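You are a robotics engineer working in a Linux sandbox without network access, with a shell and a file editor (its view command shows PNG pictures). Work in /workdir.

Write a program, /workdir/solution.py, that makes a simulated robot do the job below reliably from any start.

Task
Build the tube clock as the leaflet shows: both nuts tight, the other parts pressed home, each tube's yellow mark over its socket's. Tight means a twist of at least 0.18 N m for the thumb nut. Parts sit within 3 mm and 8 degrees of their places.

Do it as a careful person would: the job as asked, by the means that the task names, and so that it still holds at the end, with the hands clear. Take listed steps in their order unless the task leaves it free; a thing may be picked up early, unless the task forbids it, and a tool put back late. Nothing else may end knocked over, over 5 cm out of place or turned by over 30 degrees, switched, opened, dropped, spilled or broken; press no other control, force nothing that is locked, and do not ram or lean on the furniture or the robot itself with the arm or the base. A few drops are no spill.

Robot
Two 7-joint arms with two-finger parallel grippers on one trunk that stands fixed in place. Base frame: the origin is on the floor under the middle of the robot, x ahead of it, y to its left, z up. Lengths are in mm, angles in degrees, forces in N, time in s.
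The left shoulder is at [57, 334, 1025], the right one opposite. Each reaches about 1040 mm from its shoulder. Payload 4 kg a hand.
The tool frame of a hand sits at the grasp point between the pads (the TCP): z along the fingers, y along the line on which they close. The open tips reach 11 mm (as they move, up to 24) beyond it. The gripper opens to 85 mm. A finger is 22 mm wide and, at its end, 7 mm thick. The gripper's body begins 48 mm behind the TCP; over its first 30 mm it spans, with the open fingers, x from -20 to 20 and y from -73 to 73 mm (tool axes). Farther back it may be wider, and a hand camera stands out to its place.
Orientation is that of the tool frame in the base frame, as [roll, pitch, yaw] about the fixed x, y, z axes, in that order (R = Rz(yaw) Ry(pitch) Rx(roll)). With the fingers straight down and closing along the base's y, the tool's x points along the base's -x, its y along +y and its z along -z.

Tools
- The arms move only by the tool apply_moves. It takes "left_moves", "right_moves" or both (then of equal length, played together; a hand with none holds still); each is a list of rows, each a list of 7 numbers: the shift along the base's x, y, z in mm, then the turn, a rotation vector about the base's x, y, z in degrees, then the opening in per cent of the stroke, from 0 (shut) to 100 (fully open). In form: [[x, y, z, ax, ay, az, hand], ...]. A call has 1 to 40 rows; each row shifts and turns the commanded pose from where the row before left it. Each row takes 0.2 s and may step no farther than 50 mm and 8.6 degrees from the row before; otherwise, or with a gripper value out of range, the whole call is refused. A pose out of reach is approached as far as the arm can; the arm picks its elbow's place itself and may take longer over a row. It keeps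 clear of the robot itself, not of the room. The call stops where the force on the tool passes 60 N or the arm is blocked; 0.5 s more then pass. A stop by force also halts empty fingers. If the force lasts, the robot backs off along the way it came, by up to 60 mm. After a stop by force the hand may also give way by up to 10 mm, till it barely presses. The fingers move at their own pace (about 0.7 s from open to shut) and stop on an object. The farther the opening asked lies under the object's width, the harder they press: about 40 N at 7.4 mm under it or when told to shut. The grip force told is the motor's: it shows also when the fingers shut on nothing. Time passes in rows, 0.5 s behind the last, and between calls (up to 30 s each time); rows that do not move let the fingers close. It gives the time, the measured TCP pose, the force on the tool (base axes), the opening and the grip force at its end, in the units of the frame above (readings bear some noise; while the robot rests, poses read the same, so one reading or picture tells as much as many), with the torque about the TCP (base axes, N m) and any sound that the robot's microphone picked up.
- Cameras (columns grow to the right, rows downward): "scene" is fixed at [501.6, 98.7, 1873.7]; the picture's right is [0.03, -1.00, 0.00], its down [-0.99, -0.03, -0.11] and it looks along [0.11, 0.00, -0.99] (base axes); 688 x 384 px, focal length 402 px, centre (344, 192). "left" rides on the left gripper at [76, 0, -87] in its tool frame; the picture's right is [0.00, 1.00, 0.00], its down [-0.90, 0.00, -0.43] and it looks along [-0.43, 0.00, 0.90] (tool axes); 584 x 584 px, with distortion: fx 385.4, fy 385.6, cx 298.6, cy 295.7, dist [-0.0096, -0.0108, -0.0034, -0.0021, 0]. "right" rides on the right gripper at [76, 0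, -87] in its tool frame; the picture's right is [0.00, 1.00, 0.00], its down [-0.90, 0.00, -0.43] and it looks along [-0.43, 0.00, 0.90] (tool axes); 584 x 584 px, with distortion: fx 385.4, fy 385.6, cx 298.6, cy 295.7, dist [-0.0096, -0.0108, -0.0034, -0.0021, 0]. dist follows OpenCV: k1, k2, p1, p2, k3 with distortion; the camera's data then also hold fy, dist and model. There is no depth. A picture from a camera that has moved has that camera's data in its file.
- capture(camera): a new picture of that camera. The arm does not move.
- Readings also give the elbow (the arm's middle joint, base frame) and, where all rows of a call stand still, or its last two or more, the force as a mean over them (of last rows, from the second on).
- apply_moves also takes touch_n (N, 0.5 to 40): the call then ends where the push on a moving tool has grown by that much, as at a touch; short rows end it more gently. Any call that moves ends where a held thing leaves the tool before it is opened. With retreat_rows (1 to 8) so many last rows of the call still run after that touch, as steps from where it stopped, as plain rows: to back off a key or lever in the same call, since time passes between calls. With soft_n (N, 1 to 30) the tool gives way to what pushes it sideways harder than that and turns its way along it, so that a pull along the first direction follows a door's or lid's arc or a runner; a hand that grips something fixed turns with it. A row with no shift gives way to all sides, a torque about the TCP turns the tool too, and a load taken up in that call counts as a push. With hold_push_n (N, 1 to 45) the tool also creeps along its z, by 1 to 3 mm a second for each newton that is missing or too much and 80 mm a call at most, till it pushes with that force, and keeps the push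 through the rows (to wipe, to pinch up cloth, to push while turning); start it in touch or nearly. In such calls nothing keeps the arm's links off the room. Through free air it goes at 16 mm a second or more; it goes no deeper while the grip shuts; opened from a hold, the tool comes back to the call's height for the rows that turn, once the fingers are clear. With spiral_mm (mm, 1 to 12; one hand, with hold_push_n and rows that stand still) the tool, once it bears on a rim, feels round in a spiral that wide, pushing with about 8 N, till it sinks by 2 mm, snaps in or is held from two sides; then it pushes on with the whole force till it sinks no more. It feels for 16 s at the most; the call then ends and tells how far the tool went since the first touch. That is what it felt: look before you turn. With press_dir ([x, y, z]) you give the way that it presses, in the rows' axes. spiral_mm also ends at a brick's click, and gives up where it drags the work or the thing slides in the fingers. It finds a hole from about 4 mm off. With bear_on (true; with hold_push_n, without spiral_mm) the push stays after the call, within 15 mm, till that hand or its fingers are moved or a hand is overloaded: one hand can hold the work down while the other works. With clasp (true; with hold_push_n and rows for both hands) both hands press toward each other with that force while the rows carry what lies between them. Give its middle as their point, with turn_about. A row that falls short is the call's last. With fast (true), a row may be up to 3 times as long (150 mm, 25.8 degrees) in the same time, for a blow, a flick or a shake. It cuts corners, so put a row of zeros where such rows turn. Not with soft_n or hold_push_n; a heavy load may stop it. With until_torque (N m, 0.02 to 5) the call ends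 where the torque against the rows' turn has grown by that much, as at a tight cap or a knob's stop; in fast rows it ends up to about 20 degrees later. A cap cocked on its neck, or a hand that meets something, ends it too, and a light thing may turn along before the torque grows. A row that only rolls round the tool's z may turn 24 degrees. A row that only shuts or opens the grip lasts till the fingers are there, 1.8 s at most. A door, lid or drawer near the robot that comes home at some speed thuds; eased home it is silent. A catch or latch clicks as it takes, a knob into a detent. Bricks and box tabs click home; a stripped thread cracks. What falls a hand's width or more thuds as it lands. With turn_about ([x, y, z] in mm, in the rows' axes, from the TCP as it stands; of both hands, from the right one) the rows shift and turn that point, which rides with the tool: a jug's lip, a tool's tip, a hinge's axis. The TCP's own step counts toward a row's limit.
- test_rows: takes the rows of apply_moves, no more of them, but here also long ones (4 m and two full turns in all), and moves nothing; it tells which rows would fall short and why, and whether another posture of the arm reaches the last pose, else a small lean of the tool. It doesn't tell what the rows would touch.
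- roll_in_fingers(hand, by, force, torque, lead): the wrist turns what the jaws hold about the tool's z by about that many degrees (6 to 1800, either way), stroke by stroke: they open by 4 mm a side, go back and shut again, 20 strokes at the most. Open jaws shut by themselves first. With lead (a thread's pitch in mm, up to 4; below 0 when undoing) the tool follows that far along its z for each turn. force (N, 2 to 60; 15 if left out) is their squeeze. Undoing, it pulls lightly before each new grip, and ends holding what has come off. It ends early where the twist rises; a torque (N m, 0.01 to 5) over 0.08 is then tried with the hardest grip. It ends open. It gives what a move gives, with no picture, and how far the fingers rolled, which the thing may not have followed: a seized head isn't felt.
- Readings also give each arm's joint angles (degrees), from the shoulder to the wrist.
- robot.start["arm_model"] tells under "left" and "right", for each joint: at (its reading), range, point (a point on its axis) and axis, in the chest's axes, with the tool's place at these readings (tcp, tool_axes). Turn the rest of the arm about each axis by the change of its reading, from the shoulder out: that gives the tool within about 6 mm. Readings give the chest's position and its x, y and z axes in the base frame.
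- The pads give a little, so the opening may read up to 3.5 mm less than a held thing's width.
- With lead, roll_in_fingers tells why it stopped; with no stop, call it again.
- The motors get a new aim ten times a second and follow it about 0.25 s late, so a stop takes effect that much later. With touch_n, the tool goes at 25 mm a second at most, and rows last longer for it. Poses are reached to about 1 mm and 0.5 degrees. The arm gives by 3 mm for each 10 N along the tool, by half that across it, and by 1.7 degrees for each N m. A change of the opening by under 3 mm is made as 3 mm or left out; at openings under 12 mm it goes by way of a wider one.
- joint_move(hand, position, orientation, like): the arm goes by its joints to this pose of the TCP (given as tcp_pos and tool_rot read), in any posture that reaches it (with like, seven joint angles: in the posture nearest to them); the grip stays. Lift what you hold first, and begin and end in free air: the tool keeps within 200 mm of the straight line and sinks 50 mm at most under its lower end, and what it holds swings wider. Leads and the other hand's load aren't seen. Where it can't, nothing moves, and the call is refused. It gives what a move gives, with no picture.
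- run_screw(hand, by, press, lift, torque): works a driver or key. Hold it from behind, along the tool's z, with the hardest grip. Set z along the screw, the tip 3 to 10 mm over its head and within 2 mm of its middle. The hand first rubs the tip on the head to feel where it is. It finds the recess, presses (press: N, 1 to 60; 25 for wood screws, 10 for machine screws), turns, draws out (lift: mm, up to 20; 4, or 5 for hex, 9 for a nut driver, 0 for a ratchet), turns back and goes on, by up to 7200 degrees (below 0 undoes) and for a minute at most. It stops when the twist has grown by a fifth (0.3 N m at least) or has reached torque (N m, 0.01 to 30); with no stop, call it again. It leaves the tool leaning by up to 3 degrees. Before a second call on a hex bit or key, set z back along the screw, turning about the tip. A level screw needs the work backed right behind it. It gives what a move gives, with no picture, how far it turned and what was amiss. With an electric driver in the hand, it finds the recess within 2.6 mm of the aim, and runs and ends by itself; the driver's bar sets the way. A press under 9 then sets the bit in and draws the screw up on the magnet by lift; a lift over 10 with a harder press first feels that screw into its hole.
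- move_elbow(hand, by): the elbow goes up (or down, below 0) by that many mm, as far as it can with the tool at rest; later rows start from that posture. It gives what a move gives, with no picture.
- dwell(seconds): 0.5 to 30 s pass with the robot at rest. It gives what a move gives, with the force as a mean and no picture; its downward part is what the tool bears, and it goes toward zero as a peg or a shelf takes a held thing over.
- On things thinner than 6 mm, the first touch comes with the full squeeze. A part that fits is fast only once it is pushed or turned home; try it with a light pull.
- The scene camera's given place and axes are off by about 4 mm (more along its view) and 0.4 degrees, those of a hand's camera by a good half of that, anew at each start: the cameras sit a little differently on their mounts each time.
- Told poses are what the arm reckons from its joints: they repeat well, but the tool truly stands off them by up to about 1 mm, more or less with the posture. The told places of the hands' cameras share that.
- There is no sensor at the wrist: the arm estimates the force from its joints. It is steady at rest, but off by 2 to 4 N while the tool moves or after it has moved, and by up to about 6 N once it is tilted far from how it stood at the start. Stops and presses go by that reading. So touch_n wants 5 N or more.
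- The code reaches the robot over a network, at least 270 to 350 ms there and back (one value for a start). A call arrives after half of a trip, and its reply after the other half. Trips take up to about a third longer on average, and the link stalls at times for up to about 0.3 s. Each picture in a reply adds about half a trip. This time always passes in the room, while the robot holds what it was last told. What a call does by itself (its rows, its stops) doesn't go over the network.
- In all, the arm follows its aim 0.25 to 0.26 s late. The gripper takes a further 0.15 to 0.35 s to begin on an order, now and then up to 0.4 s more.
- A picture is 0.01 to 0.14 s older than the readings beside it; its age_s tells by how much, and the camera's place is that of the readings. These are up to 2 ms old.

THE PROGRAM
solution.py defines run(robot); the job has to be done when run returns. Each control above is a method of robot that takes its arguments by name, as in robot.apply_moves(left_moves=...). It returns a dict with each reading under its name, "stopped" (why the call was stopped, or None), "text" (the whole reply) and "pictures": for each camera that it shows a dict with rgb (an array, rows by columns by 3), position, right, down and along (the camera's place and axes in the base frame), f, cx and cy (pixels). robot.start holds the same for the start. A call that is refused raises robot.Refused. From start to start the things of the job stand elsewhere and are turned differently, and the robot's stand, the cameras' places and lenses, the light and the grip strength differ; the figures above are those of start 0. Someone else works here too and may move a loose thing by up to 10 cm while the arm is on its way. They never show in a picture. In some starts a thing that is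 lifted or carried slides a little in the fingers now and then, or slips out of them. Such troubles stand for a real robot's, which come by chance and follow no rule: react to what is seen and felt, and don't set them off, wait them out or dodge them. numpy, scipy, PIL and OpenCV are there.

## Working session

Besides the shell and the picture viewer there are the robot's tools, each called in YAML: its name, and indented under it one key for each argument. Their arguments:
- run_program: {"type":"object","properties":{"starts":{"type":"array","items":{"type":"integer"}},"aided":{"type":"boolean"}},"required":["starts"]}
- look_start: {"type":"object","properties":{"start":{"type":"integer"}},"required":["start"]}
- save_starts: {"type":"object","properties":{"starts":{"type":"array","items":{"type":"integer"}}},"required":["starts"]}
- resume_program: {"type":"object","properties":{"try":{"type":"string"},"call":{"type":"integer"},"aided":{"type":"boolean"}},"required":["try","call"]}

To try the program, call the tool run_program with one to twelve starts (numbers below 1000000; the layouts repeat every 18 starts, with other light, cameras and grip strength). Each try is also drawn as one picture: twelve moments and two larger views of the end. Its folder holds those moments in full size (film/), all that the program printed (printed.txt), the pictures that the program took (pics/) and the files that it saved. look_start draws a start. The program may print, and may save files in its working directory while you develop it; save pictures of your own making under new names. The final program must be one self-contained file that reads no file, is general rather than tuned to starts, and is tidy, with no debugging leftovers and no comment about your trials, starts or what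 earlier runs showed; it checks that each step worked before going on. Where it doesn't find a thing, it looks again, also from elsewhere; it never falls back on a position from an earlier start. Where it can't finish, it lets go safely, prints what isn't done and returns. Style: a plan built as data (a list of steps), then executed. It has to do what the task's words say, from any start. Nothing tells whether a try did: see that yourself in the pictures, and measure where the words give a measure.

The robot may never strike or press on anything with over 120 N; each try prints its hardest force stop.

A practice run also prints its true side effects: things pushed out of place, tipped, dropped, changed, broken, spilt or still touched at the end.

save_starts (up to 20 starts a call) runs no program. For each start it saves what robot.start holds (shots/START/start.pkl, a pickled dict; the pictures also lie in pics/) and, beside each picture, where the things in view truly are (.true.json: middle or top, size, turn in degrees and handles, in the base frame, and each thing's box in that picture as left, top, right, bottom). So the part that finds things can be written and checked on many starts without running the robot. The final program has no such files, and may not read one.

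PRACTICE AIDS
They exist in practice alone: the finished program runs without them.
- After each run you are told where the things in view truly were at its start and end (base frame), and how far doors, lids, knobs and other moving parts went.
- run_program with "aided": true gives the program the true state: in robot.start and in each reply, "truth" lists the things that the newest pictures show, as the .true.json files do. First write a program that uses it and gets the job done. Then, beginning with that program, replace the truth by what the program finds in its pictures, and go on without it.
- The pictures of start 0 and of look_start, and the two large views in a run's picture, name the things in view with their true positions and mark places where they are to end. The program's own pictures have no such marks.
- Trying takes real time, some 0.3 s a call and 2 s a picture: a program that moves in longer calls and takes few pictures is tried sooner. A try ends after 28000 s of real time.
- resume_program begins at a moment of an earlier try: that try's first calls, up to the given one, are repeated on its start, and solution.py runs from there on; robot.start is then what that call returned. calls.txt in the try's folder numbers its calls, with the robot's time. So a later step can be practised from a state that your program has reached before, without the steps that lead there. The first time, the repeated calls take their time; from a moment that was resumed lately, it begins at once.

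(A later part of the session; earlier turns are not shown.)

```bash
cd /workdir; python3 dev/caps.py 037_start114 1560 1660 5 330 | tail -22; awk '$2>1570 && $2<1625' runs/037_start114/calls.txt | tr '\n' ';'; cp pics/a.png pics/b.png; python3 dev/caps.py 037_start102 1460 1560 5 330 | tail -22;  awk '$2>1470 && $2<1525' runs/037_start102/calls.txt | tr '\n' ';'
```

```text
440 440
571 1562.0 622_right.png [616.4, 53.0, 957.1]
572 1562.7 623_left.png [309.7, 160.1, 1038.7]
576 1582.1 627_left.png [538.5, 150.0, 965.9]
579 1595.3 630_right.png [474.2, 168.3, 893.4]
584 1603.6 635_right.png [474.8, 170.1, 878.2]
591 1619.5 642_left.png [550.7, 54.4, 1009.6]
593 1621.5 644_left.png [551.7, 146.2, 1010.3]
596 1629.5 647_right.png [581.1, -530.6, 1061.9]
598 1631.6 649_right.png [581.0, -380.4, 1061.5]
600 1633.7 651_right.png [580.7, -220.4, 1061.2]
602 1635.8 653_right.png [581.2, -60.2, 1061.5]
604 1638.2 655_right.png [771.4, -60.2, 1061.5]
606 1641.1 657_right.png [771.4, -219.2, 1060.2]
608 1643.4 660_right.png [771.3, -379.4, 1060.9]
610 1645.7 662_right.png [771.3, -529.7, 1060.6]
613 1651.3 665_left.png [579.8, 549.6, 1059.8]
615 1653.4 667_left.png [579.4, 388.9, 1060.7]
617 1655.5 669_left.png [579.3, 229.4, 1060.3]
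619 1657.7 671_left.png [579.6, 69.4, 1060.0]
621 1660.0 673_left.png [769.6, 70.2, 1060.1]
574 1575.5 s apply_moves;575 1581.8 s apply_moves;576 1582.1 s capture;577 1589.7 s apply_moves;578 1595.0 s apply_moves;579 1595.3 s capture;580 1597.9 s apply_moves;581 1599.8 s apply_moves;582 1601.7 s apply_moves;583 1603.3 s apply_moves;584 1603.6 s capture;585 1608.7 s apply_moves;586 1610.3 s apply_moves;587 1611.3 s apply_moves;588 1612.5 s apply_moves;589 1616.1 s apply_moves;590 1619.2 s apply_moves;591 1619.5 s capture;592 1621.2 s apply_moves;593 1621.5 s capture;516 1465.5 568_right.png [666.9, 16.3, 956.6]
517 1466.2 569_left.png [385.8, 207.2, 917.2]
519 1469.6 571_right.png [669.3, 19.1, 956.3]
520 1470.4 572_left.png [385.9, 207.2, 917.2]
525 1482.5 577_right.png [668.3, 17.7, 965.8]
526 1483.3 578_left.png [385.8, 207.2, 917.2]
530 1500.0 582_left.png [523.6, 438.7, 972.2]
532 1503.3 584_left.png [557.0, 431.7, 924.4]
542 1520.2 594_left.png [500.8, 393.7, 1009.2]
544 1522.3 596_left.png [499.4, 483.6, 1010.6]
547 1528.5 600_right.png [579.0, -530.8, 1060.2]
549 1530.7 602_right.png [578.8, -380.5, 1060.8]
551 1533.0 604_right.png [579.0, -221.3, 1061.0]
553 1535.3 606_right.png [579.1, -60.8, 1060.5]
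555 1537.8 608_right.png [769.0, -61.3, 1060.7]
557 1540.0 610_right.png [768.7, -221.6, 1060.7]
559 1542.3 612_right.png [768.4, -381.5, 1060.2]
561 1544.5 614_right.png [769.1, -531.7, 1060.9]
564 1549.5 617_left.png [580.2, 549.6, 1059.4]
566 1551.8 619_left.png [580.2, 389.3, 1059.5]
568 1554.8 621_left.png [581.1, 229.8, 1059.4]
570 1557.1 623_left.png [581.0, 69.6, 1059.5]
520 1470.4 s capture;521 1476.0 s apply_moves;522 1477.8 s apply_moves;523 1480.0 s apply_moves;524 1482.2 s apply_moves;525 1482.5 s capture;526 1483.3 s capture;527 1490.9 s apply_moves;528 1497.0 s apply_moves;529 1499.7 s apply_moves;530 1500.0 s capture;531 1502.9 s apply_moves;532 1503.3 s capture;533 1505.2 s apply_moves;534 1507.1 s apply_moves;535 1508.7 s apply_moves;536 1510.7 s apply_moves;537 1512.4 s apply_moves;538 1513.5 s apply_moves;539 1515.3 s apply_moves;540 1517.8 s apply_moves;541 1519.8 s apply_moves;542 1520.2 s capture;543 1521.9 s apply_moves;544 1522.3 s capture;
```

View /workdir/pics/b.png

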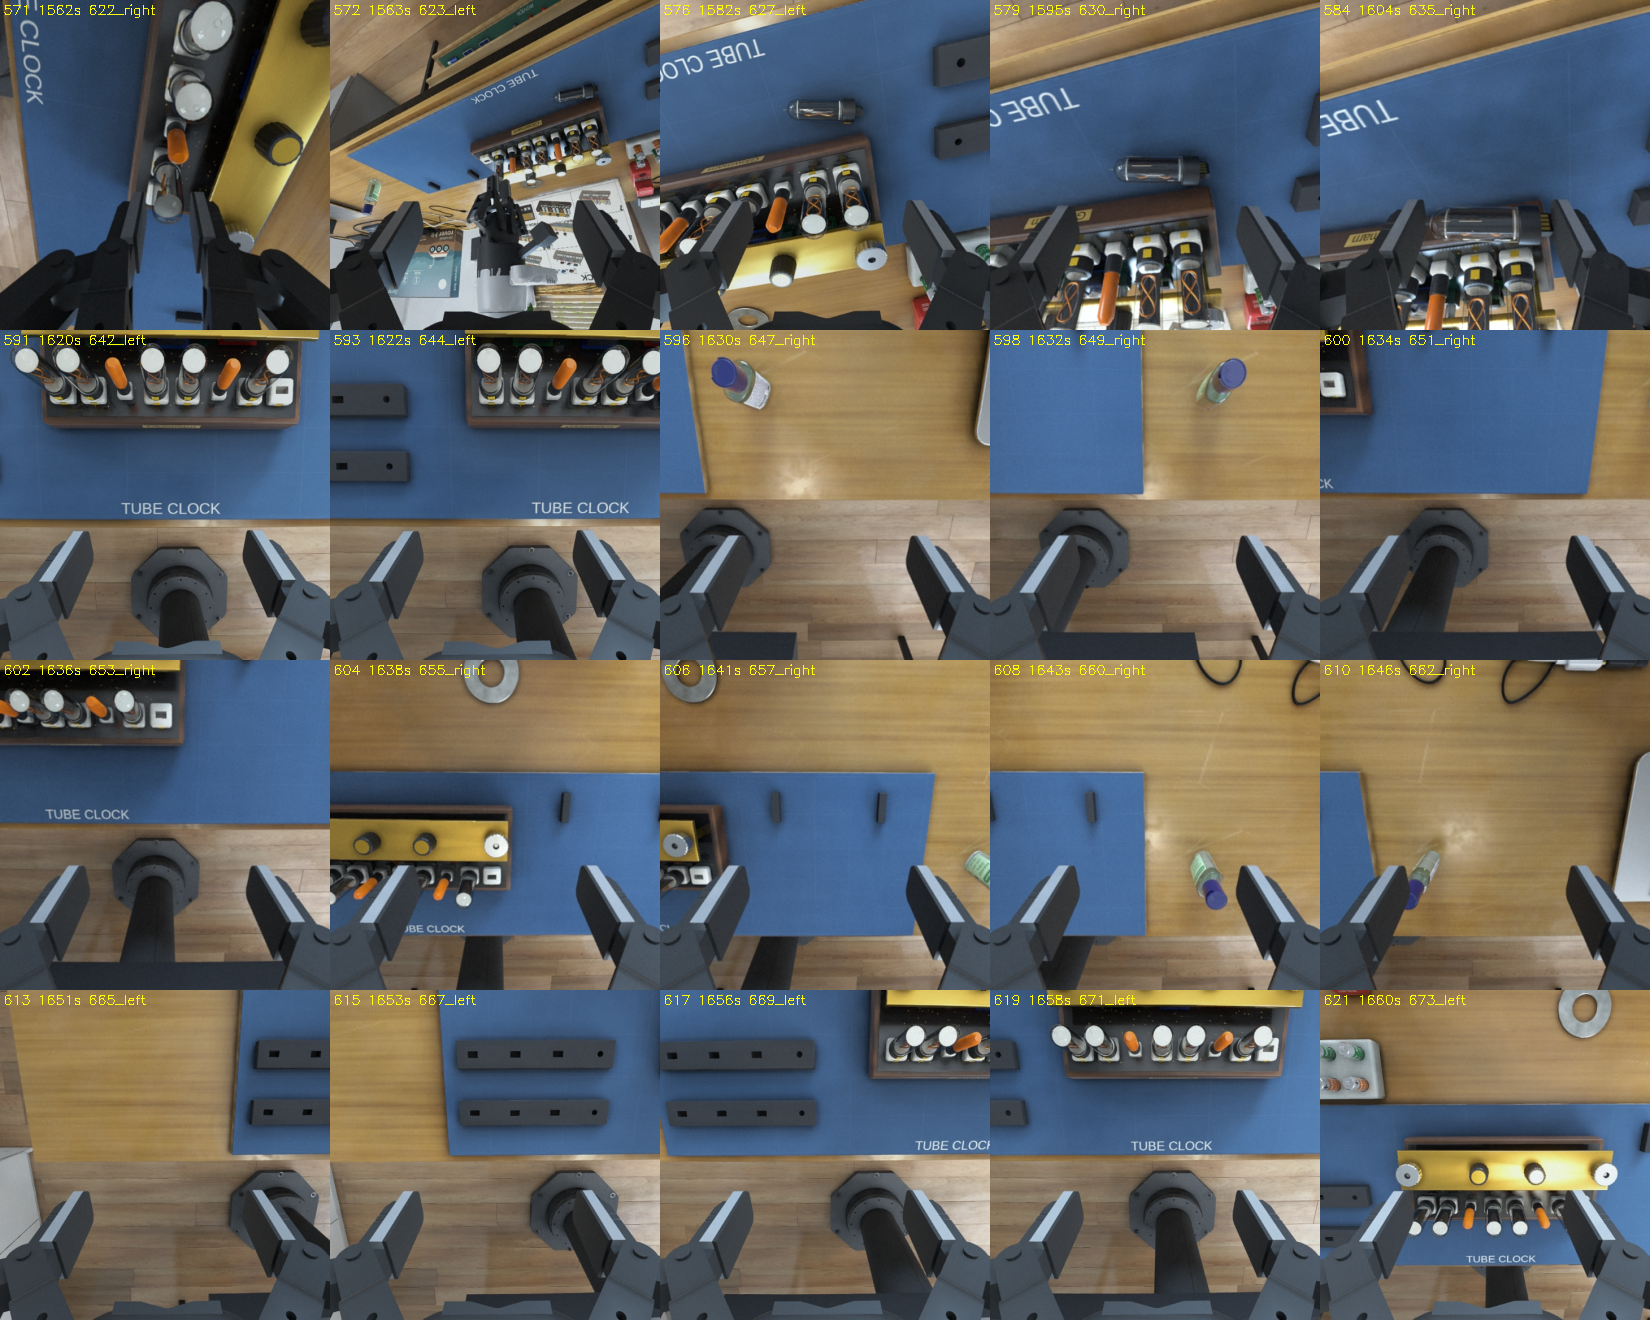

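View /workdir/pics/a.png

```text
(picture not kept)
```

```bash
cd /workdir; sed -n 345,426p dev/src/h_plan.py; grep -n "berth" dev/src/f_arm.py
```

```text
                        found = min(found, (cost, arm, k), key=lambda way: way[0])
        cost, arm, k = found
        return Pick(cost, arm, k, poses[k], list(GAPE_PRICES)[gapes[arm][:, k].argmin()]) if arm else Pick(*found, None, 0)


def in_free_air(room, T, width, least):
    """Whether a hand at this pose, and as it backs off from it, stays that far above all things."""
    points = np.vstack(hand_points(round(min(width + GAPE, STROKE))))
    return room.headroom(np.array([T, T @ shift(z=-60)]), points, 24).min() > least


def meeting(giver, kind, tools, widths, room):
    """Where the part is to be as it passes between these two holds: low down, and easy for both arms."""
    across = unit(tools[0][:3, 2] - tools[1][:3, 2])
    square = frame(axes_zy((0, -giver.side, 0), UP) @ axes_zy(across, (0.37, 0.53, 0.76)).T) @ shift(*-SHAPES[kind].centre)
    slants, places = lattice((-25, 0, 25), (-20, 0, 20), ALL_ROUND), lattice((570, 640), (-150, -50, 50), (870, 910, 960, 1020))
    turns = np.array([turn("z", a) @ turn("x", b) @ turn("y", c) @ square for a, b, c in slants])
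    poses = (np.array([shift(*place) for place in places])[:, None] @ turns).reshape(-1, 4, 4)
    cost = np.add.outer(places[:, 2] / 150, np.abs(slants[:, :2]).sum(1) / 150).ravel()
    for arm, tool in zip((giver, giver.partner), tools):
        cost += arm.strain(poses @ tool, 2) + arm.strain(poses @ tool @ shift(z=-60), 2)
        cost += np.abs(arm.posture(poses @ tool)[0][:, 6] - arm.joints[6]) / 900
    for k in best(cost, 2000):
        if all(in_free_air(room, poses[k] @ tool, width, 40) for tool, width in zip(tools, widths)):
            return poses[k]
    raise Trouble("the hands can't meet")


def vantages(arm, kind, T, tools, width, base, room):
    """Poses, best first, from which a free hand sees a part at T while the other hand works at the poses 'tools'."""
    sights = lattice((190, 225, 260, 300, 360, 430), (18, 30, 44), ALL_ROUND)
    aim = shift(*put(T, (0, 0, 15)))
    cameras = np.array([aim @ turn("z", yaw) @ turn("y", 90 + dip) @ shift(z=-far) for far, dip, yaw in sights])
    poses = (cameras[:, None] @ np.array([turn("z", roll) @ inv(MOUNT) for roll in range(0, 360, 30)])).reshape(-1, 4, 4)
    wrists = poses[:, :3, 3] - WRIST_TO_TCP * poses[:, :3, 2]
    aside = arm.side * (wrists[:, 1] - put(tools[0], (0, 0, -WRIST_TO_TCP))[1])
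    cost = arm.strain(poses, 2) + np.abs(arm.posture(poses)[0][:, 6] - arm.joints[6]) / 400 + (tilt(poses) / 90) ** 2
    cost[(wrists[:, 0] < 230) | (aside < 130) | (tilt(poses) > 75)] = np.inf
    left = np.flatnonzero(np.isfinite(cost))
    if not len(left):
        return []
    apart = np.min([hands_apart(tool, width + RELEASE, poses[left], STROKE) for tool in tools], 0)
    cost[left[(apart < 24) | (room.headroom(poses[left], np.vstack(hand_points(STROKE)), 22) < 15)]] = np.inf
    poses, cost = poses.reshape(len(sights), -1, 4, 4), cost.reshape(len(sights), -1)
    rolls, own = cost.argmin(1), unit(T[:3, 3] - (tools[0] @ MOUNT)[:3, 3])
    cost = cost.min(1) + sights[:, 0] / 200 + 1.5 * np.abs(cameras[:, :3, 2] @ own)
    cost += 6 * np.clip(0.85 - cameras[:, :3, 2] @ T[:3, 1], 0, 0.6) * (kind == "tube")
    some, screens = best(cost, 40), [(hand_hull(width), tools[0]), base]
    for k in some:
        eye = cameras[k, :3, 3]
        for shape, weight in ((SHAPES[kind], 3), (MARK, 3 * (kind == "tube"))):
            points = put(T, shape.outline(put(inv(T), eye), 2.0)[0])
            cost[k] += weight * hidden(points, eye, screens).mean()
    return [poses[k, rolls[k]] for k in some[np.argsort(cost[some])]]


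def shove(route, T, room, bench):
    """A push by the shut fingers that frees a hemmed-in part, if there is one: the arm and the tool's first and last pose."""
    shape, runs, pushes = SHAPES[route.kind], np.arange(0, 270 if route.kind == "plate" else 150, 10), []
    core = shape.centre + 0.7 * (shape.corners - shape.centre)
    T = shift(z=max((bench.ground[bench.cells(put(T, core))] + 1 - put(T, core)[:, 2]).max(), 0)) @ T
    body, centre = put(T, shape.corners), put(T, shape.centre)
    for yaw in heading(T) + np.arange(0, 360, 90) if route.kind == "plate" else range(0, 360, 5):
        way, across = turn("z", yaw)[:3, :2].T
        if route.kind in ("tube", "lamp") and abs(way @ T[:3, 2]) < 0.9:
            continue
        moves = np.array([shift(*run * way) for run in runs])
        level = bench.ground[bench.cells(centre + (runs[:, None] + 10) * way)] == bench.ground[bench.cells(centre)]
        free = np.cumprod(level & (room.headroom(shift(*12 * way) @ moves @ T, core, 0) > 0)) > 0
        rear = body[body @ way < (body @ way).min() + 4].mean(0)
        behind = (*(rear - 20 * way)[:2], max(body[:, 2].min(), bench.ground[bench.cells(rear - 20 * way)] - 1) + 4)
        for arm, aside, roll, lean in itertools.product(route.arms, range(-8, 9, 4), (-90, 90), (0, 15, 30)):
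            start = shift(*behind + aside * across) @ turn("y", -lean) @ downward(yaw + roll) @ shift(z=-tip_depth(0))
            costs = np.maximum.accumulate(reach_cost(arm, room, moves @ start, 0 * runs, 0, 31)) + abs(aside) / 5
            pushes += [(costs[k] + runs[k] / 50, arm, start, runs[k] * way) for k in range(3, len(runs), 2) if free[k]]
    found, tried = (np.inf,), []
    for cost, arm, start, move in sorted(pushes, key=lambda push: push[0]):
        if cost < min(found[0] - 5, 14.5) and len(tried) < 24 and all(np.linalg.norm(move - other) > 15 for other in tried):
            tried.append(move)
            cost += route.pick(shift(*move - 12 * unit(move)) @ T, room).cost
            found = min(found, (cost, arm, start, shift(*move) @ start), key=lambda push: push[0])
    return found[1:]
41:        self.berth = shift(420, self.side * 480, 1060) @ downward()
65:        return small(gap(self.pose, self.berth), 20, 20)
```

```bash
cd /workdir; cmp solution.py dev/final_037.py && echo same; grep -n "open(\|pickle\|truth\|print(" solution.py
```

```text
same
899:    def footprint(self, things, margin):
1701:            known = np.minimum(known, np.where(self.bench.footprint([(SHAPES[step.kind], seat)], 0), seat[2, 3], np.inf))
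1731:        near, self.loose = bench.footprint([(Shape([bench.mat]), np.eye(4))], 130) & bench.on_table, []
1752:                    near &= ~bench.footprint([(thing.shape, thing.pose)], 2)
2033:            under = world.bench.footprint([(thing.shape, world.supports)], 0)
2372:                print(f"{self.arms[0].time:.0f} s, {step.name}: {trouble}")
2391:            print(f"Giving up, as {trouble}. Not done: {', '.join(left.name for left in PLAN[n:] if left.kind)}.")
2394:        print("The clock is built.")
```

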